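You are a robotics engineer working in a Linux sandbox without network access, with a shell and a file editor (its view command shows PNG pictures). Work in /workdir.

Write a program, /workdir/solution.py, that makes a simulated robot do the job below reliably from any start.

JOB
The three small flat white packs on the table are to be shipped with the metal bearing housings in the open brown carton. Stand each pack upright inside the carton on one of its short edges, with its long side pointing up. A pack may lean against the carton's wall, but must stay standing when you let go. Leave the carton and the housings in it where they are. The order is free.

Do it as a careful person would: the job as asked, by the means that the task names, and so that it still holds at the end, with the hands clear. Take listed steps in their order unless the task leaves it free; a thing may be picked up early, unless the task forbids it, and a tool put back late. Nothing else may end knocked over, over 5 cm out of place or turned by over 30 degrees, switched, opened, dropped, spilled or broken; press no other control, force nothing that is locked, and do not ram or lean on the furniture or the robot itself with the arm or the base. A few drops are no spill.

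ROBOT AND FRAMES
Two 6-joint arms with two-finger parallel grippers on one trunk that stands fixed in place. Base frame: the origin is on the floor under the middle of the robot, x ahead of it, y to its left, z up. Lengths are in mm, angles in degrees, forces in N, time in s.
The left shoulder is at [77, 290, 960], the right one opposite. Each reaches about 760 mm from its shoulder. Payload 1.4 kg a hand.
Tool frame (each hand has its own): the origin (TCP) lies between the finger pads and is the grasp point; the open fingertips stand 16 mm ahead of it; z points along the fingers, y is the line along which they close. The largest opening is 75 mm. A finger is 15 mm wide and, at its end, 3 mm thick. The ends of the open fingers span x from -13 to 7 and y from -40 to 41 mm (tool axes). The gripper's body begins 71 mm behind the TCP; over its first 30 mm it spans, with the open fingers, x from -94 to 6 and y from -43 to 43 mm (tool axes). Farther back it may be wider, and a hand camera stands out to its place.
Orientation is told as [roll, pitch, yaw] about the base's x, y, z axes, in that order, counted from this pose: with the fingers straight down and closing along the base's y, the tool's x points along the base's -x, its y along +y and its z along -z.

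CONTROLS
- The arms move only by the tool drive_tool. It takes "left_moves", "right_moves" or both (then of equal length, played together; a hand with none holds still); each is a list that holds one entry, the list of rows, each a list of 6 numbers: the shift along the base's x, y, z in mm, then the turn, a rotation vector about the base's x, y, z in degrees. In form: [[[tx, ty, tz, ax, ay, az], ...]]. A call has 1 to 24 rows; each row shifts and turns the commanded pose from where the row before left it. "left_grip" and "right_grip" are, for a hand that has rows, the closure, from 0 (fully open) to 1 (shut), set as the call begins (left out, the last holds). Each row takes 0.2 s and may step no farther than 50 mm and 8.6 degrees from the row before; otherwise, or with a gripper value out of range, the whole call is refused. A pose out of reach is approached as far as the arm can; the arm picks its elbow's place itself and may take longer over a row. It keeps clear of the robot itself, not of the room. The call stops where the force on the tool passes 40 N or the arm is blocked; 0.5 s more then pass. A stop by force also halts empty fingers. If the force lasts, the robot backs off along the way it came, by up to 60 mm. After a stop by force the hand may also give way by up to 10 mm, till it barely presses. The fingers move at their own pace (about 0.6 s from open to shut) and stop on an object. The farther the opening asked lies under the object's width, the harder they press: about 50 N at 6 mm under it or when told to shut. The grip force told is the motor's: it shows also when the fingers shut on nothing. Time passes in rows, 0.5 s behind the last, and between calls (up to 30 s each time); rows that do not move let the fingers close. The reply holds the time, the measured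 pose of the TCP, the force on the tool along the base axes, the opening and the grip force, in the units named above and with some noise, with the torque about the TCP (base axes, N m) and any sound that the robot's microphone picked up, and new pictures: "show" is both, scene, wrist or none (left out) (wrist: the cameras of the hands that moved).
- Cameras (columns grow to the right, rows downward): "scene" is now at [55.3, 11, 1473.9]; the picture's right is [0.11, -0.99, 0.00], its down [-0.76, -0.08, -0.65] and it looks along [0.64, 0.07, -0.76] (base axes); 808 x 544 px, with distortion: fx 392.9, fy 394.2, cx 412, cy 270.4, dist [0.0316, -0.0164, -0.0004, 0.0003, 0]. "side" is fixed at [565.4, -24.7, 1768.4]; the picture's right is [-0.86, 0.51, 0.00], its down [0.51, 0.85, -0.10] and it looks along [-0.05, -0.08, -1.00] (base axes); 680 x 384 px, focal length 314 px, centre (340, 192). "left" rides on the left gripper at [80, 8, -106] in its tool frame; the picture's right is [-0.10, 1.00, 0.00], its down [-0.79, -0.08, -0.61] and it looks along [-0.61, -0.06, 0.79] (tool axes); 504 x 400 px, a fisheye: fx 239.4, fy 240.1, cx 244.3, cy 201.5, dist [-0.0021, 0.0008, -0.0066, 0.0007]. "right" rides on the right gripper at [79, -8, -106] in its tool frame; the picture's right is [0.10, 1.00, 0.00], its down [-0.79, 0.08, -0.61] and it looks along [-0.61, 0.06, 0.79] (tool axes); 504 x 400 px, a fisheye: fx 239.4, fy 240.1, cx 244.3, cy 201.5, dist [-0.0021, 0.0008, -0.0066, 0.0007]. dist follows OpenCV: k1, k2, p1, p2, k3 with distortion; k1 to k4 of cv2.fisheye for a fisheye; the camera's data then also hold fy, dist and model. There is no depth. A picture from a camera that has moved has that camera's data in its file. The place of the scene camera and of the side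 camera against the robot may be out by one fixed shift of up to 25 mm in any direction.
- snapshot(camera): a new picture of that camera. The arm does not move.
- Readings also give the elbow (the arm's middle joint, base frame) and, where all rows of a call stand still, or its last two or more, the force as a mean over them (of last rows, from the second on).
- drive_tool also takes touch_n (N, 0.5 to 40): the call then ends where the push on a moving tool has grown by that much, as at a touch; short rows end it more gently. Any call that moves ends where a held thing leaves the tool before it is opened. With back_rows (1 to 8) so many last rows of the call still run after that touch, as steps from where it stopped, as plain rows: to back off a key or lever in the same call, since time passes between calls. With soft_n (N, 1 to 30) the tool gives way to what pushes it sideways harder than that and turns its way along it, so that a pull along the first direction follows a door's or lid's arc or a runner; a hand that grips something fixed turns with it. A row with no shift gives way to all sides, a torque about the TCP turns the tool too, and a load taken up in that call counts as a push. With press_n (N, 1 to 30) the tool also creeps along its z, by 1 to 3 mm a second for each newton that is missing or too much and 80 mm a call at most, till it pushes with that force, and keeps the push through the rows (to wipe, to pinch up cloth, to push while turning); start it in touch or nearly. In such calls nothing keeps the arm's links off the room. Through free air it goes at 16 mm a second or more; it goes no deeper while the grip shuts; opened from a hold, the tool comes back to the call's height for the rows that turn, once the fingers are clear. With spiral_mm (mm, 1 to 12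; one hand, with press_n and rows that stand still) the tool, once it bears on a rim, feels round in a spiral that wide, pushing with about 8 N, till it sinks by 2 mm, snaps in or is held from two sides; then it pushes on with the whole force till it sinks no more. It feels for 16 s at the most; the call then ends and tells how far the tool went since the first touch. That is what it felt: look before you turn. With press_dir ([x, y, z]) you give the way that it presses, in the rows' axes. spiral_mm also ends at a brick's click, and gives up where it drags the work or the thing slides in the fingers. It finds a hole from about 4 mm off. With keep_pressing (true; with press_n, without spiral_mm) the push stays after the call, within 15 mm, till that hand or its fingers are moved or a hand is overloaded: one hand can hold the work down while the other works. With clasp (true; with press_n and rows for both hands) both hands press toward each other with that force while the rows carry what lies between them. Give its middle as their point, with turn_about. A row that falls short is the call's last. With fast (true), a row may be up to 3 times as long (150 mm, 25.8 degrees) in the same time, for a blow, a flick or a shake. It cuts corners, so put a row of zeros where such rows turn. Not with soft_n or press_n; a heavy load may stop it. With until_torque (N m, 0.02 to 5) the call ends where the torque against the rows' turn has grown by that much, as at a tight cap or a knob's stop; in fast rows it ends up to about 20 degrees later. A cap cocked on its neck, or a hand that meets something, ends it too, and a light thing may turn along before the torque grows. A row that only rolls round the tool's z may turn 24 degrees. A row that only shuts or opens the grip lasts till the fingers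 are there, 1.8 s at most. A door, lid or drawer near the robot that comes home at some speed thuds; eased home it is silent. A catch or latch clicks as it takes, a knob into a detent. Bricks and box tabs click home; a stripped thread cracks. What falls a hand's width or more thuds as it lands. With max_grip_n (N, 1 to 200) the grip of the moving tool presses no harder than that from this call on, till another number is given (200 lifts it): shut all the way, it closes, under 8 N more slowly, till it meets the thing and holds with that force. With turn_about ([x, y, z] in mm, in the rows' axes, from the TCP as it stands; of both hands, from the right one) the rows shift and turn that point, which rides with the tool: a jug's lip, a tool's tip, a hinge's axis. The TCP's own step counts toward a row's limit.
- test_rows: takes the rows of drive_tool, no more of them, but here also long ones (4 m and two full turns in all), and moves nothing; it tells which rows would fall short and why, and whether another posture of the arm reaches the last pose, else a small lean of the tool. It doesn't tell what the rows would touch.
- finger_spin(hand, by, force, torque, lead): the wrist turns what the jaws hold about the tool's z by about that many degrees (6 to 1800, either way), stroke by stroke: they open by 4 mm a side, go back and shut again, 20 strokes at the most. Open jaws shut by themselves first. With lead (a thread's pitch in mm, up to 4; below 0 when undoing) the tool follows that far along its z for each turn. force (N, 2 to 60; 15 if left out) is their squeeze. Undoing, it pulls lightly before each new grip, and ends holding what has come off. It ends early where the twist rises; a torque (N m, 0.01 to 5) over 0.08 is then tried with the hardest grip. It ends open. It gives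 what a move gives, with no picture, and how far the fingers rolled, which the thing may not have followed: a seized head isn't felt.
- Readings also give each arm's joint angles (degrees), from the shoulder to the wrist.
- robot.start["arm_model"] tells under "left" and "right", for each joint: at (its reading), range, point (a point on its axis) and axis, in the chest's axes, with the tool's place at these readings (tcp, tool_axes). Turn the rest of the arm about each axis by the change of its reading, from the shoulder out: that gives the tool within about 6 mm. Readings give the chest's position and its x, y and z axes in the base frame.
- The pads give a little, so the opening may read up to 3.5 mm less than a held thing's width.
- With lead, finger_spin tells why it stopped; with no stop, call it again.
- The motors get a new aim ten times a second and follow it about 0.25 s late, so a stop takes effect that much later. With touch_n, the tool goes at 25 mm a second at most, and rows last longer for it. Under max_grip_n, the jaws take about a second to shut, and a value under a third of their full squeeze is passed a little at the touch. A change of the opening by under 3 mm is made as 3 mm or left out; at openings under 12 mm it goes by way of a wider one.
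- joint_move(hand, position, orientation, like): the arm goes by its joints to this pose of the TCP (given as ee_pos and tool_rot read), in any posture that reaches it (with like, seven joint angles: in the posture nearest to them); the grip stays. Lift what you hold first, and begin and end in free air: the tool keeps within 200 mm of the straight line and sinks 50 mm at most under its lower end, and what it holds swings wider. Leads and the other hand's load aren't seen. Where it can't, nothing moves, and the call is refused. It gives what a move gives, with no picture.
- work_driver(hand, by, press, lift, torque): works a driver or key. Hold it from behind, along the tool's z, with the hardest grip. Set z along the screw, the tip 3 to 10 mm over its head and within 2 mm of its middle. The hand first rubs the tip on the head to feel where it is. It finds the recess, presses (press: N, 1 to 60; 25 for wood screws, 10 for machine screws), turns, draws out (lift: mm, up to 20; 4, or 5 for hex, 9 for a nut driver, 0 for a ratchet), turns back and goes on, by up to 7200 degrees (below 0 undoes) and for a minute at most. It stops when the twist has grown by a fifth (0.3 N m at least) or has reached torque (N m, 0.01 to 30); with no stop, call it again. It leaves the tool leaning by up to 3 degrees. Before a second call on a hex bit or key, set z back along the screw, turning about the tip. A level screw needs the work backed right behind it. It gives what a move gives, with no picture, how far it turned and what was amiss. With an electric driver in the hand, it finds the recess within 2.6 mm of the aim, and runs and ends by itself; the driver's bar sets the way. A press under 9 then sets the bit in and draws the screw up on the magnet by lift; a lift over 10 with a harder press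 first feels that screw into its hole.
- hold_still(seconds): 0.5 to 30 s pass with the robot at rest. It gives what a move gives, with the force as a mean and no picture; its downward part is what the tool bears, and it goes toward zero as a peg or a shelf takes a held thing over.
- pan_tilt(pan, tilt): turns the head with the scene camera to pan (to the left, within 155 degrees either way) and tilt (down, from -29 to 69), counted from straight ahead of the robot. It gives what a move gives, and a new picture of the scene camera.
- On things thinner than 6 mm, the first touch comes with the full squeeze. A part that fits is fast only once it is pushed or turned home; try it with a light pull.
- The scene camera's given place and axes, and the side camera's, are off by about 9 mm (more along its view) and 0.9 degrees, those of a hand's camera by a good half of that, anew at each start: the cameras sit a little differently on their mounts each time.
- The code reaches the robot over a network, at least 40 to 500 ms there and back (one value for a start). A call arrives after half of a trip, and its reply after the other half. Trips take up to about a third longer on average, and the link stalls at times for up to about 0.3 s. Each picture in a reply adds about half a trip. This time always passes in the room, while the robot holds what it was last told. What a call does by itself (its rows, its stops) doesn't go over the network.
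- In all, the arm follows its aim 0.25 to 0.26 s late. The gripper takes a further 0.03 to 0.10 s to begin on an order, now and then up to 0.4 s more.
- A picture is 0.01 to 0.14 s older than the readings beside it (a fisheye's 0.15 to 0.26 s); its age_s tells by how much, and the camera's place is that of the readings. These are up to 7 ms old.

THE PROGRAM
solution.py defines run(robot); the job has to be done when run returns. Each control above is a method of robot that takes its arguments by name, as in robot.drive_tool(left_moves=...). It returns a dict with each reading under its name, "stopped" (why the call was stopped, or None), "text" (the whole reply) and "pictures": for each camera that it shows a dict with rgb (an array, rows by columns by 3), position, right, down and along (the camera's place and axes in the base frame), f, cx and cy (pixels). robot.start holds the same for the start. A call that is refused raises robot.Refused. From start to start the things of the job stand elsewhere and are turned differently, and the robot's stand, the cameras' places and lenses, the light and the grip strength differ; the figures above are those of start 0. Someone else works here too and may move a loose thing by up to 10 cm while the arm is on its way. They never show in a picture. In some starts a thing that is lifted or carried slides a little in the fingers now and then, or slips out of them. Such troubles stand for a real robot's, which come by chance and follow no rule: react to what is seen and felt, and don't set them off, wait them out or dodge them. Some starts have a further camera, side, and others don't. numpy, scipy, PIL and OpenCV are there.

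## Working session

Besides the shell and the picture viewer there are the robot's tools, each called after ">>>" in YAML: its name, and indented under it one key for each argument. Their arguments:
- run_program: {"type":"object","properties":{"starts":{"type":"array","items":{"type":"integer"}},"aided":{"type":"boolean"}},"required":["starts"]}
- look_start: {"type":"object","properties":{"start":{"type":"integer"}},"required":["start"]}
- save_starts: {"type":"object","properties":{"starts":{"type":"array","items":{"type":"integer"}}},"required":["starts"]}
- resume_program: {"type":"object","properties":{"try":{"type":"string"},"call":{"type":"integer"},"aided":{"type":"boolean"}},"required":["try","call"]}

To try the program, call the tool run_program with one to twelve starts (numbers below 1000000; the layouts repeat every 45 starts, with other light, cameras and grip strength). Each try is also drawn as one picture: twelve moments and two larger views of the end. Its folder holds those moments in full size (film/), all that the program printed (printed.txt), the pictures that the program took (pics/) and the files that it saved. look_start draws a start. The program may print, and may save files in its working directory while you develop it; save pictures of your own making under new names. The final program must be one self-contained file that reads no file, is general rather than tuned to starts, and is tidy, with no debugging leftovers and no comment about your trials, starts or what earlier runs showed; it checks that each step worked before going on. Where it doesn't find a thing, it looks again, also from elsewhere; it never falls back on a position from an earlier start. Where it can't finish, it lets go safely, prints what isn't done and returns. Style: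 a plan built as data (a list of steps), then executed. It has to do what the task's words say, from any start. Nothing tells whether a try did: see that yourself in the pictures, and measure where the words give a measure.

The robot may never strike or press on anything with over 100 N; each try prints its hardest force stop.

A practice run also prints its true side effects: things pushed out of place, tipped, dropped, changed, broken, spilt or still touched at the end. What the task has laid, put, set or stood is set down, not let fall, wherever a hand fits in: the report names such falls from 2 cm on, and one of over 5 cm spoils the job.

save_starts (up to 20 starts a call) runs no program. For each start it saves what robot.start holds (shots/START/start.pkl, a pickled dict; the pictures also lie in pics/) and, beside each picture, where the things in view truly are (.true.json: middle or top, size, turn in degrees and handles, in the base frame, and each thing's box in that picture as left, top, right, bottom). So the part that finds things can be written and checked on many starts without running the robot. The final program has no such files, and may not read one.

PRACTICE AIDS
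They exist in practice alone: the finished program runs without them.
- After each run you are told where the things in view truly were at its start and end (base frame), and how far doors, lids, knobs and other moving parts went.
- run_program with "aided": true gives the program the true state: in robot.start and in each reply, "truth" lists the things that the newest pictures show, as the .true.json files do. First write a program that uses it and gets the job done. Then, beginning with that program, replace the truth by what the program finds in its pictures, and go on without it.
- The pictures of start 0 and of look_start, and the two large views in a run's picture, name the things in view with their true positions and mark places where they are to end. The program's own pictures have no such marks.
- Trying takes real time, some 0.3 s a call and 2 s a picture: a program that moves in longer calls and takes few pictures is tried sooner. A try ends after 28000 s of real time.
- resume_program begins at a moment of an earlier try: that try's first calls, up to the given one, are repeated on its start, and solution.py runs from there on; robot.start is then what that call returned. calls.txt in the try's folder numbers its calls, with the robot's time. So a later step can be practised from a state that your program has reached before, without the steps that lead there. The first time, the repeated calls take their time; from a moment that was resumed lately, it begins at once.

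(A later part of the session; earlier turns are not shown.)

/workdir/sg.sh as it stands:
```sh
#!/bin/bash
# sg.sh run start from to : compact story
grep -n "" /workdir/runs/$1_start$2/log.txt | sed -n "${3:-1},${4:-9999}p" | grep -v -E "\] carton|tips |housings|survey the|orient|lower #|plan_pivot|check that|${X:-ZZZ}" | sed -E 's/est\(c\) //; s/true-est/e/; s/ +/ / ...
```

>>> run_program:
  starts: [135,141,97,100,146,148,151,157,203,165,166,173]
  aided: true

```text
start 135: the program ran to its end; ended at 545 s after 273 calls; force stops 0; side effects: none; picture: runs/037_start135/film.png
truly, at the start (base frame, mm): blister pack middle [652.0, -214.0, 758.0], turned 4.0 degrees; housing carton top [642.0, -32.0, 753.0], turned -19.0 degrees; blister pack middle [695.0, 150.0, 758.0], turned -123.0 degrees; blister pack middle [659.0, 248.0, 758.0], turned -69.0 degrees; roll of hazard tape middle [541.0, 325.0, 774.0], turned -90.0 degrees; bearing in the bearing housing middle [591.0, 15.0, 776.0], slid to 0.0 (shut 0.0, open 7.0); bearing in the bearing housing middle [569.0, -33.0, 776.0], slid to 0.0 (shut 0.0, open 7.0); bearing housing middle [591.0, 15.0, 763.0], turned -19.0 degrees; bearing housing middle [569.0, -33.0, 763.0], turned -21.0 degrees
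truly, at the end (base frame, mm): blister pack middle [563.0, 42.0, 788.0], turned 19.0 degrees; housing carton top [642.0, -32.0, 753.0], turned -19.0 degrees; blister pack middle [651.0, -99.0, 788.0], turned -161.0 degrees; blister pack middle [584.0, -73.0, 788.0], turned -161.0 degrees; roll of hazard tape middle [541.0, 325.0, 774.0], turned -90.0 degrees
truly, parts that move: bearing in the bearing housing slides from 0 (shut) to 7 (open) mm: 0 at the start, 0 to 0 on the way, 0 at the end
trouble: the pack does not hang in the fingers as it should
done ['[-99.  44.  38.] 90', '[ 30. -59.  38.] 90', '[ 30. -60.  38.] 90', '[-41. -58.  38.] 90']

start 141: the program ran to its end; ended at 369 s after 259 calls; force stops 0; side effects: none; picture: runs/037_start141/film.png
truly, at the start (base frame, mm): blister pack middle [473.0, -140.0, 758.0], turned 63.0 degrees; housing carton top [642.0, 24.0, 753.0], turned 92.0 degrees; blister pack middle [659.0, 265.0, 758.0], turned -154.0 degrees; blister pack middle [510.0, 219.0, 758.0], turned 3.0 degrees; roll of hazard tape middle [478.0, 375.0, 774.0], turned -90.0 degrees; bearing in the bearing housing middle [609.0, 87.0, 776.0], slid to 0.0 (shut 0.0, open 7.0); bearing housing middle [609.0, 87.0, 763.0], turned 91.0 degrees; bearing in the bearing housing middle [615.0, 19.0, 776.0], slid to 0.0 (shut 0.0, open 7.0); bearing housing middle [615.0, 19.0, 763.0], turned 92.0 degrees; open carton middle [642.0, 24.0, 806.0], turned 92.0 degrees
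truly, at the end (base frame, mm): blister pack middle [589.0, -12.0, 788.0], turned 2.0 degrees; housing carton top [646.0, 24.0, 753.0], turned 92.0 degrees; blister pack middle [584.0, 55.0, 788.0], turned 26.0 degrees; blister pack middle [652.0, 125.0, 788.0], turned 1.0 degrees; roll of hazard tape middle [478.0, 375.0, 774.0], turned -90.0 degrees
truly, parts that move: bearing in the bearing housing slides from 0 (shut) to 7 (open) mm: 0 at the start, 0 to 0 on the way, 0 at the end; servo press left start button slides from 0 (shut) to 5 (open) mm: -0 at the start, -0 to -0 on the way, -0 at the end
trouble: the left hand does not see the carton where it was
done ['[ 34. -58.  38.] 90', '[-33. -61.  38.] 90', '[-101.   10.   38.] 90']

start 97: the program ran to its end; ended at 666 s after 378 calls; force stops 0; side effects: none; picture: runs/037_start97/film.png
truly, at the start (base frame, mm): blister pack middle [600.0, -212.0, 758.0], turned -3.0 degrees; housing carton top [623.0, 28.0, 753.0], turned -23.0 degrees; blister pack middle [650.0, 217.0, 758.0], turned 38.0 degrees; blister pack middle [535.0, 241.0, 758.0], turned 37.0 degrees; roll of hazard tape middle [492.0, 375.0, 774.0], turned -90.0 degrees; bearing in the bearing housing middle [575.0, 77.0, 776.0], slid to 0.0 (shut 0.0, open 7.0); bearing in the bearing housing middle [550.0, 31.0, 776.0], slid to 0.0 (shut 0.0, open 7.0); bearing housing middle [575.0, 77.0, 763.0], turned -23.0 degrees; bearing housing middle [550.0, 31.0, 763.0], turned -25.0 degrees; open carton middle [623.0, 28.0, 806.0], turned -23.0 degrees; bearing in the bearing housing middle [630.0, 55.0, 776.0], slid to 0.0 (shut 0.0, open 7.0); bearing housing middle [630.0, 55.0, 763.0], turned -22.0 degrees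; bearing in the bearing housing middle [615.0, 2.0, 776.0], slid to 0.0 (shut 0.0, open 7.0); bearing housing middle [615.0, 2.0, 763.0], turned -23.0 degrees
truly, at the end (base frame, mm): blister pack middle [601.0, -28.0, 788.0], turned -84.0 degrees; housing carton top [620.0, 26.0, 753.0], turned -22.0 degrees; blister pack middle [539.0, 84.0, 788.0], turned 96.0 degrees; blister pack middle [639.0, 79.0, 788.0], turned -84.0 degrees; roll of hazard tape middle [492.0, 375.0, 774.0], turned -90.0 degrees
truly, parts that move: bearing in the bearing housing slides from 0 (shut) to 7 (open) mm: 0 at the start, 0 to 0 on the way, 0 at the end; servo press left start button slides from 0 (shut) to 5 (open) mm: -0 at the start, -0 to -0 on the way, -0 at the end
trouble: no pack is seen standing where it was put
trouble: the right hand missed the fallen pack
trouble: the left hand does not see the carton where it was
done ['[-97.  23.  38.] 90', '[-2. 56. 38.] 90', '[  3. -57.  38.] 90']

start 100: the program ran to its end; ended at 463 s after 295 calls; force stops 0; side effects: none; picture: runs/037_start100/film.png
truly, at the start (base frame, mm): blister pack middle [515.0, -207.0, 758.0], turned -128.0 degrees; housing carton top [578.0, -23.0, 753.0], turned 32.0 degrees; blister pack middle [599.0, 211.0, 758.0], turned 168.0 degrees; blister pack middle [494.0, 226.0, 758.0], turned -19.0 degrees; roll of hazard tape middle [431.0, 375.0, 774.0], turned -90.0 degrees; bearing in the bearing housing middle [510.0, -33.0, 776.0], slid to 0.0 (shut 0.0, open 7.0); bearing housing middle [510.0, -33.0, 763.0], turned 32.0 degrees; bearing in the bearing housing middle [561.0, -2.0, 776.0], slid to 0.0 (shut 0.0, open 7.0); bearing housing middle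 [561.0, -2.0, 763.0], turned 32.0 degrees; open carton middle [578.0, -23.0, 806.0], turned 32.0 degrees; bearing in the bearing housing middle [616.0, 37.0, 776.0], slid to 0.0 (shut 0.0, open 7.0); bearing housing middle [616.0, 37.0, 763.0], turned 31.0 degrees; bearing in the bearing housing middle [533.0, -80.0, 776.0], slid to 0.0 (shut 0.0, open 7.0); bearing housing middle [533.0, -80.0, 763.0], turned 30.0 degrees; bearing in the bearing housing middle [595.0, -45.0, 776.0], slid to 0.0 (shut 0.0, open 7.0); bearing housing middle [595.0, -45.0, 763.0], turned 32.0 degrees
truly, at the end (base frame, mm): blister pack middle [579.0, -88.0, 788.0], turned 33.0 degrees; housing carton top [578.0, -23.0, 753.0], turned 31.0 degrees; blister pack middle [484.0, -57.0, 788.0], turned -179.0 degrees; blister pack middle [514.0, 8.0, 788.0], turned 1.0 degrees; roll of hazard tape middle [431.0, 375.0, 774.0], turned -90.0 degrees
truly, parts that move: bearing in the bearing housing slides from 0 (shut) to 7 (open) mm: 0 at the start, 0 to 0 on the way, 0 at the end; servo press left start button slides from 0 (shut) to 5 (open) mm: -0 at the start, -0 to -0 on the way, -0 at the end
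trouble: the pack slipped out of the fingers
trouble: the left hand does not get down to the pack
done ['[-33. -56.  38.] 90', '[-98.  19.  38.] 90', '[-39.  60.  38.] 90']

start 146: the program ran to its end; ended at 425 s after 265 calls; force stops 0; side effects: none; picture: runs/037_start146/film.png
truly, at the start (base frame, mm): blister pack middle [636.0, -196.0, 758.0], turned 88.0 degrees; housing carton top [568.0, -21.0, 753.0], turned 20.0 degrees; blister pack middle [760.0, 200.0, 758.0], turned -90.0 degrees; blister pack middle [578.0, 175.0, 758.0], turned 30.0 degrees; bearing in the bearing housing middle [499.0, -17.0, 776.0], slid to 0.0 (shut 0.0, open 7.0); bearing housing middle [499.0, -17.0, 763.0], turned 20.0 degrees; bearing in the bearing housing middle [555.0, 3.0, 776.0], slid to 0.0 (shut 0.0, open 7.0); bearing housing middle [555.0, 3.0, 763.0], turned 20.0 degrees; bearing in the bearing housing middle [512.0, -68.0, 776.0], slid to 0.0 (shut 0.0, open 7.0); open carton middle [568.0, -21.0, 806.0], turned 20.0 degrees; bearing housing middle [512.0, -68.0, 763.0], turned 18.0 degrees; roll of hazard tape middle [565.0, 375.0, 774.0], turned -90.0 degrees; bearing in the bearing housing middle [618.0, 29.0, 776.0], slid to 0.0 (shut 0.0, open 7.0); bearing in the bearing housing middle [580.0, -46.0, 776.0], slid to 0.0 (shut 0.0, open 7.0); bearing housing middle [618.0, 29.0, 763.0], turned 19.0 degrees; bearing housing middle [580.0, -46.0, 763.0], turned 20.0 degrees
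truly, at the end (base frame, mm): blister pack middle [470.0, -38.0, 788.0], turned -6.0 degrees; housing carton top [568.0, -24.0, 753.0], turned 21.0 degrees; blister pack middle [519.0, 18.0, 788.0], turned -6.0 degrees; blister pack middle [541.0, -96.0, 788.0], turned -6.0 degrees; roll of hazard tape middle [565.0, 375.0, 774.0], turned -90.0 degrees
truly, parts that move: bearing in the bearing housing slides from 0 (shut) to 7 (open) mm: 0 at the start, 0 to 0 on the way, 0 at the end
trouble: the left hand does not see the pack where it was
done ['[-97.  22.  38.] 90', '[-31.  57.  38.] 90', '[-51. -58.  38.] 90']

start 148: the program ran to its end; ended at 1650 s after 869 calls; force stops 0; side effects: none; picture: runs/037_start148/film.png
truly, at the start (base frame, mm): blister pack middle [413.0, -135.0, 758.0], turned -59.0 degrees; housing carton top [625.0, 22.0, 753.0], turned -89.0 degrees; blister pack middle [687.0, 193.0, 758.0], turned 20.0 degrees; blister pack middle [535.0, 326.0, 758.0], turned 98.0 degrees; roll of hazard tape middle [460.0, 425.0, 774.0], turned -90.0 degrees; bearing in the bearing housing middle [599.0, 90.0, 776.0], slid to 0.0 (shut 0.0, open 7.0); bearing housing middle [599.0, 90.0, 763.0], turned -91.0 degrees; bearing in the bearing housing middle [598.0, 18.0, 776.0], slid to 0.0 (shut 0.0, open 7.0); bearing housing middle [598.0, 18.0, 763.0], turned -89.0 degrees; bearing in the bearing housing middle [651.0, 86.0, 776.0], slid to 0.0 (shut 0.0, open 7.0); open carton middle [625.0, 22.0, 806.0], turned -89.0 degrees; bearing housing middle [651.0, 86.0, 763.0], turned -89.0 degrees; bearing in the bearing housing middle [598.0, -42.0, 776.0], slid to 0.0 (shut 0.0, open 7.0); bearing in the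 bearing housing middle [652.0, 26.0, 776.0], slid to 0.0 (shut 0.0, open 7.0); bearing housing middle [598.0, -42.0, 763.0], turned -88.0 degrees; bearing housing middle [652.0, 26.0, 763.0], turned -88.0 degrees
truly, at the end (base frame, mm): blister pack middle [564.0, -47.0, 788.0], turned 2.0 degrees; housing carton top [618.0, 32.0, 753.0], turned -86.0 degrees; blister pack middle [561.0, 17.0, 778.0], turned -87.0 degrees; blister pack middle [654.0, 136.0, 788.0], turned 135.0 degrees; roll of hazard tape middle [460.0, 425.0, 774.0], turned -90.0 degrees
truly, parts that move: bearing in the bearing housing slides from 0 (shut) to 7 (open) mm: 0 at the start, 0 to 0 on the way, 0 at the end
trouble: the pack does not hang in the fingers as it should
trouble: the pack does not hang in the fingers as it should
trouble: the pack slipped out of the fingers
trouble: the left hand does not see the carton where it was
trouble: the left hand cannot get the pack down to the carton's floor
trouble: the pack slipped out of the fingers
trouble: the right hand missed the fallen pack
trouble: the left hand does not see the carton where it was
trouble: no pack is seen standing where it was put
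trouble: no pack is seen standing where it was put
not done: 1 of the 3 packs could not be seen standing upright in the carton
done ['[ 75. -59.  38.] 90', '[ 11. -58.  28.] 90', '[-101.   43.   38.] 90']

start 151: the program ran to its end; ended at 855 s after 486 calls; force stops 0; side effects: none; picture: runs/037_start151/film.png
truly, at the start (base frame, mm): blister pack middle [701.0, -260.0, 758.0], turned 162.0 degrees; housing carton top [638.0, -90.0, 753.0], turned -167.0 degrees; blister pack middle [754.0, 150.0, 758.0], turned -90.0 degrees; blister pack middle [664.0, 243.0, 758.0], turned -83.0 degrees; roll of hazard tape middle [559.0, 325.0, 774.0], turned -90.0 degrees; bearing in the bearing housing middle [570.0, -78.0, 776.0], slid to 0.0 (shut 0.0, open 7.0); bearing housing middle [570.0, -78.0, 763.0], turned -165.0 degrees; bearing in the bearing housing middle [629.0, -64.0, 776.0], slid to 0.0 (shut 0.0, open 7.0); bearing housing middle [629.0, -64.0, 763.0], turned -166.0 degrees; open carton middle [638.0, -90.0, 806.0], turned -167.0 degrees; bearing in the bearing housing middle [583.0, -135.0, 776.0], slid to 0.0 (shut 0.0, open 7.0); bearing housing middle [583.0, -135.0, 763.0], turned -168.0 degrees; bearing in the bearing housing middle [699.0, -50.0, 776.0], slid to 0.0 (shut 0.0, open 7.0); bearing in the bearing housing middle [648.0, -116.0, 776.0], slid to 0.0 (shut 0.0, open 7.0); bearing housing middle [699.0, -50.0, 763.0], turned -169.0 degrees
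truly, at the end (base frame, mm): blister pack middle [546.0, -124.0, 788.0], turned -131.0 degrees; housing carton top [639.0, -90.0, 753.0], turned -167.0 degrees; blister pack middle [602.0, -38.0, 788.0], turned -131.0 degrees; blister pack middle [642.0, -147.0, 788.0], turned -131.0 degrees; roll of hazard tape middle [559.0, 325.0, 774.0], turned -90.0 degrees
truly, parts that move: bearing in the bearing housing slides from 0 (shut) to 7 (open) mm: 0 at the start, 0 to 0 on the way, 0 at the end; servo press left start button slides from 0 (shut) to 5 (open) mm: -0 at the start, -0 to -0 on the way, -0 at the end
trouble: the pack does not hang in the fingers as it should
trouble: the right hand does not see the pack where it was
trouble: the pack does not hang in the fingers as it should
trouble: the pack does not hang in the fingers as it should
trouble: the pack does not hang in the fingers as it should
trouble: the pack does not hang in the fingers as it should
trouble: the pack does not hang in the fingers as it should
done ['[-98. -12.  38.] 90', '[-10. -56.  38.] 90', '[-24.  59.  38.] 90']

start 157: the program ran to its end; ended at 441 s after 206 calls; force stops 0; side effects: none; picture: runs/037_start157/film.png
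truly, at the start (base frame, mm): blister pack middle [351.0, -129.0, 758.0], turned -5.0 degrees; housing carton top [391.0, 41.0, 753.0], turned -88.0 degrees; blister pack middle [591.0, 293.0, 758.0], turned 177.0 degrees; blister pack middle [459.0, 292.0, 758.0], turned 42.0 degrees; bearing in the bearing housing middle [365.0, -23.0, 776.0], slid to 0.0 (shut 0.0, open 7.0); bearing in the bearing housing middle [364.0, 37.0, 776.0], slid to 0.0 (shut 0.0, open 7.0); bearing housing middle [365.0, -23.0, 763.0], turned -87.0 degrees; open carton middle [391.0, 41.0, 806.0], turned -88.0 degrees; bearing housing middle [364.0, 37.0, 763.0], turned -88.0 degrees; bearing in the bearing housing middle [424.0, -22.0, 776.0], slid to 0.0 (shut 0.0, open 7.0); bearing in the bearing housing middle [364.0, 109.0, 776.0], slid to 0.0 (shut 0.0, open 7.0); bearing in the bearing housing middle [418.0, 46.0, 776.0], slid to 0.0 (shut 0.0, open 7.0); bearing housing middle [424.0, -22.0, 763.0], turned -89.0 degrees; bearing housing middle [364.0, 109.0, 763.0], turned -90.0 degrees; bearing housing middle [418.0, 46.0, 763.0], turned -87.0 degrees; bearing in the bearing housing middle [416.0, 105.0, 776.0], slid to 0.0 (shut 0.0, open 7.0)
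truly, at the end (base frame, mm): blister pack middle [406.0, 140.0, 788.0], turned -37.0 degrees; housing carton top [391.0, 41.0, 753.0], turned -88.0 degrees; blister pack middle [339.0, -22.0, 788.0], turned 143.0 degrees; blister pack middle [332.0, 104.0, 788.0], turned -37.0 degrees; roll of hazard tape middle [355.0, 418.0, 774.0], turned -90.0 degrees; bearing in the bearing housing middle [362.0, 108.0, 776.0], slid to 0.0 (shut 0.0, open 7.0); bearing housing middle [362.0, 108.0, 763.0], turned -88.0 degrees; bearing in the bearing housing middle [416.0, 104.0, 776.0], slid to 0.0 (shut 0.0, open 7.0)
truly, parts that move: bearing in the bearing housing slides from 0 (shut) to 7 (open) mm: 0 at the start, 0 to 0 on the way, 0 at the end
trouble: the left hand does not see the pack where it was
trouble: a pack stands too near the place that was meant for the next one
done ['[ 61. -54.  38.] 90', '[-65. -57.  38.] 90', '[-98.  18.  38.] 90']

start 203: the program ran to its end; ended at 437 s after 179 calls; force stops 0; side effects: none; picture: runs/037_start203/film.png
truly, at the start (base frame, mm): blister pack middle [312.0, -521.0, 758.0], turned 152.0 degrees; housing carton top [465.0, -405.0, 753.0], turned -124.0 degrees; blister pack middle [699.0, -345.0, 758.0], turned -135.0 degrees; blister pack middle [540.0, -195.0, 758.0], turned 76.0 degrees; bearing in the bearing housing middle [406.0, -441.0, 776.0], slid to 0.0 (shut 0.0, open 7.0); bearing in the bearing housing middle [441.0, -392.0, 776.0], slid to 0.0 (shut 0.0, open 7.0); open carton middle [465.0, -405.0, 806.0], turned -124.0 degrees; bearing housing middle [406.0, -441.0, 763.0], turned -123.0 degrees; bearing housing middle [441.0, -392.0, 763.0], turned -124.0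 degrees; bearing in the bearing housing middle [483.0, -334.0, 776.0], slid to 0.0 (shut 0.0, open 7.0); bearing housing middle [483.0, -334.0, 763.0], turned -126.0 degrees; bearing in the bearing housing middle [489.0, -417.0, 776.0], slid to 0.0 (shut 0.0, open 7.0); bearing in the bearing housing middle [454.0, -475.0, 776.0], slid to 0.0 (shut 0.0, open 7.0); bearing housing middle [489.0, -417.0, 763.0], turned -124.0 degrees; bearing housing middle [454.0, -475.0, 763.0], turned -125.0 degrees; bearing in the bearing housing middle [523.0, -368.0, 776.0], slid to 0.0 (shut 0.0, open 7.0)
truly, at the end (base frame, mm): blister pack middle [453.0, -320.0, 788.0], turned 138.0 degrees; housing carton top [465.0, -405.0, 753.0], turned -124.0 degrees; blister pack middle [699.0, -345.0, 758.0], turned -135.0 degrees; blister pack middle [385.0, -424.0, 788.0], turned -42.0 degrees; bearing in the bearing housing middle [407.0, -442.0, 776.0], slid to 0.0 (shut 0.0, open 7.0); bearing housing middle [407.0, -442.0, 763.0], turned -124.0 degrees; bearing in the bearing housing middle [441.0, -392.0, 776.0], slid to 0.0 (shut 0.0, open 7.0); open carton middle [465.0, -405.0, 806.0], turned -124.0 degrees; bearing in the bearing housing middle [454.0, -475.0, 776.0], slid to 0.0 (shut 0.0, open 7.0); bearing housing middle [441.0, -392.0, 763.0], turned -124.0 degrees; bearing housing middle [454.0, -475.0, 763.0], turned -125.0 degrees; servo press left start button middle [497.0, -655.0, 960.0], slid to -0.0 (shut 0.0, open 5.0); bearing in the bearing housing middle [489.0, -418.0, 776.0], slid to 0.0 (shut 0.0, open 7.0); bearing housing middle [489.0, -418.0, 763.0], turned -124.0 degrees; bearing in the bearing housing middle [483.0, -334.0, 776.0], slid to 0.0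 (shut 0.0, open 7.0); bearing housing middle [483.0, -334.0, 763.0], turned -126.0 degrees
truly, parts that move: bearing in the bearing housing slides from 0 (shut) to 7 (open) mm: 0 at the start, 0 to 0 on the way, 0 at the end; servo press left start button slides from 0 (shut) to 5 (open) mm: -0 at the start, -0 to -0 on the way, -0 at the end
trouble: a pack stands too near the place that was meant for the next one
trouble: the right hand has no clear way
trouble: the right hand has no clear way
trouble: the right hand has no clear way
trouble: the right hand has no clear way
trouble: the right hand has no clear way
trouble: the right hand has no clear way
trouble: the right hand has no clear way
trouble: the right hand has no clear way
trouble: the right hand has no clear way
trouble: the right hand has no clear way
trouble: the right hand has no clear way
trouble: the right hand has no clear way
trouble: the right hand has no clear way
trouble: the right hand has no clear way
trouble: the right hand has no clear way
trouble: the right hand has no clear way
trouble: the right hand has no clear way
trouble: the right hand has no clear way
trouble: the right hand has no clear way
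not done: 1 of the 3 packs could not be seen standing upright in the carton
done ['[64. 57. 38.] 90', '[-60.  56.  38.] 90']

start 165: the program ran to its end; ended at 364 s after 205 calls; force stops 0; side effects: none; picture: runs/037_start165/film.png
truly, at the start (base frame, mm): blister pack middle [486.0, -190.0, 758.0], turned 153.0 degrees; housing carton top [635.0, -21.0, 753.0], turned -15.0 degrees; blister pack middle [724.0, 200.0, 758.0], turned -90.0 degrees; blister pack middle [493.0, 255.0, 758.0], turned 157.0 degrees; roll of hazard tape middle [529.0, 375.0, 774.0], turned -90.0 degrees; bearing in the bearing housing middle [580.0, 21.0, 776.0], slid to 0.0 (shut 0.0, open 7.0); bearing housing middle [580.0, 21.0, 763.0], turned -15.0 degrees; bearing in the bearing housing middle [562.0, -28.0, 776.0], slid to 0.0 (shut 0.0, open 7.0); bearing housing middle [562.0, -28.0, 763.0], turned -17.0 degrees; bearing in the bearing housing middle [638.0, 6.0, 776.0], slid to 0.0 (shut 0.0, open 7.0); open carton middle [635.0, -21.0, 806.0], turned -15.0 degrees
truly, at the end (base frame, mm): blister pack middle [545.0, 26.0, 788.0], turned 117.0 degrees; housing carton top [635.0, -21.0, 753.0], turned -15.0 degrees; blister pack middle [622.0, -76.0, 788.0], turned 117.0 degrees; blister pack middle [663.0, 31.0, 788.0], turned 117.0 degrees; roll of hazard tape middle [529.0, 375.0, 774.0], turned -90.0 degrees
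truly, parts that move: bearing in the bearing housing slides from 0 (shut) to 7 (open) mm: 0 at the start, 0 to 0 on the way, 0 at the end
done ['[-99.  22.  38.] 90', '[14. 57. 38.] 90', '[  2. -56.  38.] 90']

start 166: the program ran to its end; ended at 718 s after 411 calls; force stops 0; side effects: none; picture: runs/037_start166/film.png
truly, at the start (base frame, mm): blister pack middle [573.0, -216.0, 758.0], turned 173.0 degrees; housing carton top [637.0, -31.0, 753.0], turned -147.0 degrees; blister pack middle [749.0, 200.0, 758.0], turned -90.0 degrees; blister pack middle [659.0, 206.0, 758.0], turned -172.0 degrees; roll of hazard tape middle [554.0, 375.0, 774.0], turned -90.0 degrees; bearing in the bearing housing middle [569.0, -42.0, 776.0], slid to 0.0 (shut 0.0, open 7.0); bearing housing middle [569.0, -42.0, 763.0], turned -146.0 degrees; bearing in the bearing housing middle [620.0, -10.0, 776.0], slid to 0.0 (shut 0.0, open 7.0)
truly, at the end (base frame, mm): blister pack middle [555.0, -90.0, 788.0], turned -105.0 degrees; housing carton top [637.0, -31.0, 753.0], turned -147.0 degrees; blister pack middle [606.0, 15.0, 788.0], turned -105.0 degrees; blister pack middle [664.0, -85.0, 788.0], turned -105.0 degrees; roll of hazard tape middle [554.0, 375.0, 774.0], turned -90.0 degrees
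truly, parts that move: bearing in the bearing housing slides from 0 (shut) to 7 (open) mm: 0 at the start, 0 to 0 on the way, 0 at the end
trouble: the right hand does not see the pack where it was
trouble: the right hand does not see the pack where it was
trouble: the right hand does not see the pack where it was
trouble: the right hand does not see the pack where it was
trouble: the right hand does not see the pack where it was
trouble: the right hand does not see the pack where it was
done ['[-101.   -6.   38.] 90', '[ -7. -60.  38.] 90', '[-101.   -5.   38.] 90', '[-1. 55. 38.] 90']

start 173: the program ran to its end; ended at 789 s after 384 calls; force stops 0; side effects: none; picture: runs/037_start173/film.png
truly, at the start (base frame, mm): blister pack middle [530.0, -198.0, 758.0], turned -49.0 degrees; housing carton top [566.0, -7.0, 753.0], turned -149.0 degrees; blister pack middle [716.0, 200.0, 758.0], turned -90.0 degrees; blister pack middle [606.0, 197.0, 758.0], turned -157.0 degrees; roll of hazard tape middle [521.0, 375.0, 774.0], turned -90.0 degrees; bearing in the bearing housing middle [497.0, -16.0, 776.0], slid to 0.0 (shut 0.0, open 7.0); bearing in the bearing housing middle [549.0, 15.0, 776.0], slid to 0.0 (shut 0.0, open 7.0); bearing housing middle [497.0, -16.0, 763.0], turned -147.0 degrees; bearing housing middle [549.0, 15.0, 763.0], turned -149.0 degrees; open carton middle [566.0, -7.0, 806.0], turned -149.0 degrees; bearing in the bearing housing middle [612.0, 50.0, 776.0], slid to 0.0 (shut 0.0, open 7.0); bearing housing middle [612.0, 50.0, 763.0], turned -151.0 degrees; bearing in the bearing housing middle [527.0, -66.0, 776.0], slid to 0.0 (shut 0.0, open 7.0); bearing in the bearing housing middle [583.0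, -29.0, 776.0], slid to 0.0 (shut 0.0, open 7.0); bearing housing middle [527.0, -66.0, 763.0], turned -150.0 degrees; bearing housing middle [583.0, -29.0, 763.0], turned -148.0 degrees
truly, at the end (base frame, mm): blister pack middle [605.0, -48.0, 788.0], turned 104.0 degrees; housing carton top [566.0, -6.0, 753.0], turned -149.0 degrees; blister pack middle [554.0, -83.0, 788.0], turned -76.0 degrees; blister pack middle [515.0, 29.0, 788.0], turned -76.0 degrees; roll of hazard tape middle [521.0, 375.0, 774.0], turned -90.0 degrees
truly, parts that move: bearing in the bearing housing slides from 0 (shut) to 7 (open) mm: 0 at the start, 0 to 0 on the way, 0 at the end
trouble: the pack slipped out of the fingers
trouble: the pack slipped out of the fingers
trouble: no pack is seen standing where it was put
trouble: a pack stands too near the place that was meant for the next one
done ['[ 12. -56.  38.] 90', '[-50. -60.  38.] 90', '[-26.  56.  38.] 90']
```

```bash
cd /workdir; n=$(grep -n "too near" runs/037_start203/log.txt | head -1 | cut -d: -f1); W=140 ./sg.sh 037 203 $((n-22)) $((n+22)); echo; X="plan_pivot" W=140 ./sg.sh 037 166 | grep -B4 "does not see" | head -34
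```

```text
45: [19] pack 1 [312 -515 152] [-180 62 8 ] e [-0 -0 0 ] tilt 0
46: [20] pack 1 [385 -558 154] [-175 -21 8 ] e [-1 -0 0 ] tilt 0
47:#108 grip pack right 2
48: [21] pack 1 [383 -558 154] [-176 -20 8 ] e [-1 -1 0 ] tilt 0
49: [22] pack 1 [382 -559 154] [-177 -19 8 ] e [0 -2 0 ] tilt 0
50: [23] pack 1 [382 -558 154] [-175 -19 8 ] e [-1 -2 0 ] tilt 0
51:#123 turn pack upright right -11
55:#133 stand pack in carton right cost=3 wall=3 along=72 tip=12 lean=8
66: standing 1.00 [3 63 4] [72 57 38] e [-8 0 0 ] tilt 90
67:trouble: a pack stands too near place that was meant for next one
70:#160 draw pack nearer right 0
71: plan_drag cost=16 move=[-169 169 0 ] arm=right press=(cost=18 aside=-45 tilt=67 roll=75 spot=3.0)
72:trouble: right hand has no clear way
75:#161 draw pack nearer right 0
76: plan_drag cost=16 move=[-169 169 0 ] arm=right press=(cost=27 aside=-45 tilt=67 roll=75 spot=3.0)
77:trouble: right hand has no clear way
80:#162 draw pack nearer right 0
81: plan_drag cost=16 move=[-169 169 0 ] arm=right press=(cost=35 aside=-45 tilt=64 roll=75 spot=3.0)
82:trouble: right hand has no clear way
85:#163 draw pack nearer right 0
86: plan_drag cost=16 move=[-169 169 0 ] arm=right press=(cost=42 aside=-45 tilt=61 roll=90 spot=3.0)
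87:trouble: right hand has no clear way

67:#184 grip pack right 2
68: [30] pack 1 [470 185 89 ] [-21 286 8] e [-1 1 0 ] tilt 0
69: [31] pack 1 [468 187 89 ] [-22 288 8 ] e [-0 -0 0 ] tilt 0
70: [32] pack 0 F [468 187 89 ] [-22 288 8 ] e [-0 -0 0 ] tilt 0
71:trouble: right hand does not see pack where it was
81:#200 grip pack right 0
82: [38] pack 0 [301 -63 86] [-300 158 8 ] e [199 -164 30 ] tilt 90
83:trouble: right hand does not see pack where it was
--
99: stray 6 n4 tilt 2 up 90 [-21 281 9] e [-1 6 -1] tilt 0
100:#219 grip pack right 0
101: [49] pack 1 [469 185 88] [-27 283 8 ] e [4 4 0 ] tilt 0
102: [50] pack 0 F [469 185 88] [-27 283 8 ] e [4 4 0 ] tilt 0
103:trouble: right hand does not see pack where it was
--
124:#262 grip pack right 0
125: [63] pack 1 [417 236 89] [-44 353 8 ] e [4 4 0 ] tilt 0
126: [64] pack 1 [417 236 89] [-45 353 8 ] e [5 4 0 ] tilt 0
127: [65] pack 0 F [417 236 89] [-45 353 8 ] e [5 4 0 ] tilt 0
128:trouble: right hand does not see pack where it was
--
144: stray 6 n4 tilt 7 up 84 [-40 353 11] e [1 4 -3] tilt 0
145:#287 grip pack right 0
146: [76] pack 1 [414 237 89] [-45 355 8 ] e [5 1 0 ] tilt 0
147: [77] pack 0 F [414 237 89] [-45 355 8 ] e [5 1 0 ] tilt 0
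148:trouble: right hand does not see pack where it was
--
169:#331 grip pack right 0
170: [90] pack 1 [424 98 88] [-109 232 8 ] e [3 4 0 ] tilt 0
171: [91] pack 1 [422 99 88] [-110 233 8 ] e [4 3 0 ] tilt 0
172: [92] pack 0 F [422 99 88] [-110 233 8 ] e [4 3 0 ] tilt 0
173:trouble: right hand does not see pack where it was
```

```bash
cd /workdir && n=$(grep -n "cannot get the pack down" runs/037_start148/log.txt | head -1 | cut -d: -f1); X="\] pack|fishing .* None" W=120 ./sg.sh 037 148 $((n-3)) 999 | cut -d: -f2- | head -100
```

```text
trouble: left hand cannot get pack down to carton's floor
#325 turn pack upright left -40
#325 stand pack in carton left cost=37 wall=1 along=36 tip=-12 lean=24
 TEXT 326 heard: thud | stopped in row 15 (left hand): held thing left tool; commanded pose is now measured one [603
trouble: pack slipped out of fingers
 stray 2 n4 tilt 58 up 32 [-74 9 57 ] e [1 -1 2 ] tilt 122
 stray 3 n4 tilt 62 up 28 [-74 5 64] e [1 2 -5] tilt 122
 nudge left [-24 -14 0 ] cost=2 yaw=240 tilt=-8 lean=30 ahead=-6 aside=0
 nudge right [-24 -14 0 ] None
#350 draw fallen pack into open left
 nudge #356 n3 off [0 0 -1] F [2 -0 -0] w 0
 stray 7 n4 tilt 40 up 65 [-62 -0 44] e [1 -0 -0] tilt 140
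 stray 8 n4 tilt 42 up 63 [-60 0 44] e [-0 -1 -0] tilt 140
 nudge left [-7 -27 0 ] cost=8 yaw=330 tilt=40 lean=0 ahead=-6 aside=0
 nudge right [-7 -27 0 ] cost=17 yaw=0 tilt=44 lean=20 ahead=-2 aside=0
#379 draw fallen pack into open left
 nudge #386 n3 off [1 -2 1] F [-5 2 1] w 0
 stray 6 n4 tilt 34 up 74 [-61 0 41] e [0 -1 2] tilt 141
 stray 8 n4 tilt 43 up 70 [-59 -0 47 ] e [-1 0 -3 ] tilt 141
 nudge left [-1 -28 0 ] cost=6 yaw=315 tilt=40 lean=10 ahead=-6 aside=0
 nudge right [-1 -28 0 ] cost=9 yaw=0 tilt=44 lean=30 ahead=-6 aside=0
#413 draw fallen pack into open left
 nudge #417 n0 off [-0 0 1] F [-0 -0 1] w 0
 stray 9 n4 tilt 38 up 73 [-61 0 42 ] e [1 -1 1 ] tilt 143
 stray 7 n4 tilt 38 up 72 [-59 0 42] e [-1 -0 0] tilt 143
 standing 0.85 [1 -34 5] [35 -57 38 ] e [-1 -2 0 ] tilt 90
 standing 0.95 [0 42 -0] [-97 40 38] e [-4 4 0 ] tilt 90
 stray 8 n4 tilt 28 up 70 [-61 -0 41] e [0 -0 1] tilt 143
 stray 8 n4 tilt 38 up 70 [-58 0 42] e [-1 -1 0] tilt 143
 fishing right cost=21 face=0 end=0 tilt=32 lean=-14 twist=-24 along=0 opening=72
#477 pick up fallen pack right
 fishing right cost=21 face=0 end=0 tilt=32 lean=-14 twist=-24 along=0 opening=72
 stray 6 n5 tilt 37 up 70 [-58 0 41] e [-1 -1 1] tilt 143
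 fishing right cost=20 face=180 end=180 tilt=32 lean=-14 twist=-24 along=0 opening=72
 fish #486 n3 off [-1 -2 -5] F [2 1 -1] w 71.7
 fish #490 n3 off [2 -0 4] F [-5 -2 -0] w 71.7
 fish #494 n3 off [1 0 3] F [-5 -3 0] w 71.7
trouble: right hand missed fallen pack
 stray 8 n4 tilt 10 up 88 [-70 6 34] e [1 -0 1] tilt 169
 stray 9 n4 tilt 20 up 70 [-70 9 31] e [1 -3 4] tilt 169
 nudge left [-20 -19 0 ] None
 nudge right [-20 -19 0 ] None
 nudge left [-0 -28 0 ] cost=8 yaw=270 tilt=20 lean=30 ahead=0 aside=15
 nudge right [-0 -28 0 ] None
#518 draw fallen pack into open left
 nudge #526 n3 off [2 0 1] F [-5 1 2] w 0
 travel #540 n3 off [-2 3 -5] F [-0 -0 0] w 74.8
 stray 6 n4 tilt 31 up 59 [-55 8 29] e [0 -4 1] tilt 142
 stray 7 n4 tilt 33 up 58 [-54 6 32] e [-0 -2 -1] tilt 142
 nudge left [-19 -20 0 ] cost=14 yaw=15 tilt=32 lean=-20 ahead=0 aside=15
 nudge right [-19 -20 0 ] None
#551 draw fallen pack into open left
 travel #555 n3 off [-2 2 -5] F [1 -1 0] w 74.8
 nudge #558 n1 off [-0 -0 -0] F [0 -0 0] w 0
 stray 8 n4 tilt 27 up 64 [-52 8 29] e [0 -3 2] tilt 153
 stray 4 n4 tilt 45 up 47 [-53 5 37] e [2 0 -5] tilt 153
 nudge left [-6 -27 0 ] cost=7 yaw=255 tilt=20 lean=30 ahead=-6 aside=15
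 nudge right [-6 -27 0 ] None
#578 draw fallen pack into open left
 travel #582 n3 off [-5 3 -5] F [-3 0 0] w 75.1
 nudge #587 n3 off [-1 0 -1] F [-0 -0 1 ] w 0
 stray 10 n4 tilt 19 up 83 [-43 12 32] e [0 0 3] tilt 169
 stray 11 n4 tilt 4 up 86 [-42 12 37] e [-0 0 -1] tilt 169
 standing 0.78 0 [34 -57 38 ] e [0 -2 0 ] tilt 90
 standing 0.71 0 [34 -57 38 ] e [0 -2 0 ] tilt 90
 travel #622 n3 off [-0 0 -6] F [-8 -6 -4] w 75.1
 standing 0.74 0 [34 -57 38 ] e [0 -2 0 ] tilt 90
 stray 5 n3 tilt 89 up 1 [34 -59 37] e [0 -0 0] tilt 90
 standing 0.95 [0 43 -1] [-97 42 38 ] e [-4 0 0 ] tilt 90
 stray 12 n4 tilt 9 up 87 [-43 15 34] e [0 -2 1] tilt 169
 stray 12 n4 tilt 4 up 87 [-42 13 37] e [0 -0 -1] tilt 169
 fishing left cost=13 face=0 end=0 tilt=40 lean=0 twist=12 along=-23 opening=72
#651 pick up fallen pack left
 fishing left cost=13 face=0 end=0 tilt=40 lean=0 twist=12 along=-23 opening=72
 stray 10 n5 tilt 4 up 87 [-42 13 37] e [0 -0 -1] tilt 169
 fishing left cost=13 face=0 end=0 tilt=40 lean=0 twist=12 along=-23 opening=72
 fish #659 n3 off [-1 1 -3] F [-4 2 -1] w 71.7
 fish #663 n3 off [-1 1 -5 ] F [-2 0 0] w 71.7
 fish #667 n3 off [1 2 -4] F [1 -1 -0] w 71.7
#669 lay pack down for left hand left left 3
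 plan_handover cost=0 pack=[460 -60 758]
 lay_down #674 n3 off [3 -0 5] F [1 0 4] w 49.6
#676 grip pack left 3
#692 turn pack upright left -31
 pivot #701 n3 off [-6 2 -1] F [-0 0 -1 ] w 49.6
#707 stand pack in carton left cost=29 wall=1 along=36 tip=-12 lean=20
trouble: left hand does not see carton where it was
#715 turn pack upright left -31
#715 stand pack in carton left cost=27 wall=1 along=36 tip=-12 lean=20
 standing 0.57 0 [-36 -57 38] e [47 -0 -10 ] tilt 90
 standing 0.78 0 [-36 -57 38] e [47 -0 -10 ] tilt 90
 standing 0.77 0 [-36 -57 38] e [47 -0 -10 ] tilt 90
 stray 3 n3 tilt 42 up 49 [-12 -35 62 ] e [23 -22 -34 ] tilt 90
trouble: no pack is seen standing where it was put
 stray 3 n4 tilt 89 up 1 [78 -57 37] e [-3 -1 0] tilt 90
 stray 4 n4 tilt 89 up 1 [78 -57 37] e [-3 -1 0] tilt 90
 standing 0.76 0 [34 -57 38 ] e [40 -2 0 ] tilt 90
 standing 0.77 0 [34 -57 38 ] e [40 -2 0 ] tilt 90
 standing 0.71 0 [34 -57 38 ] e [40 -2 0 ] tilt 90
 stray 5 n3 tilt 89 up 80 [21 -55 37] e [-10 -2 -9] tilt 90
```

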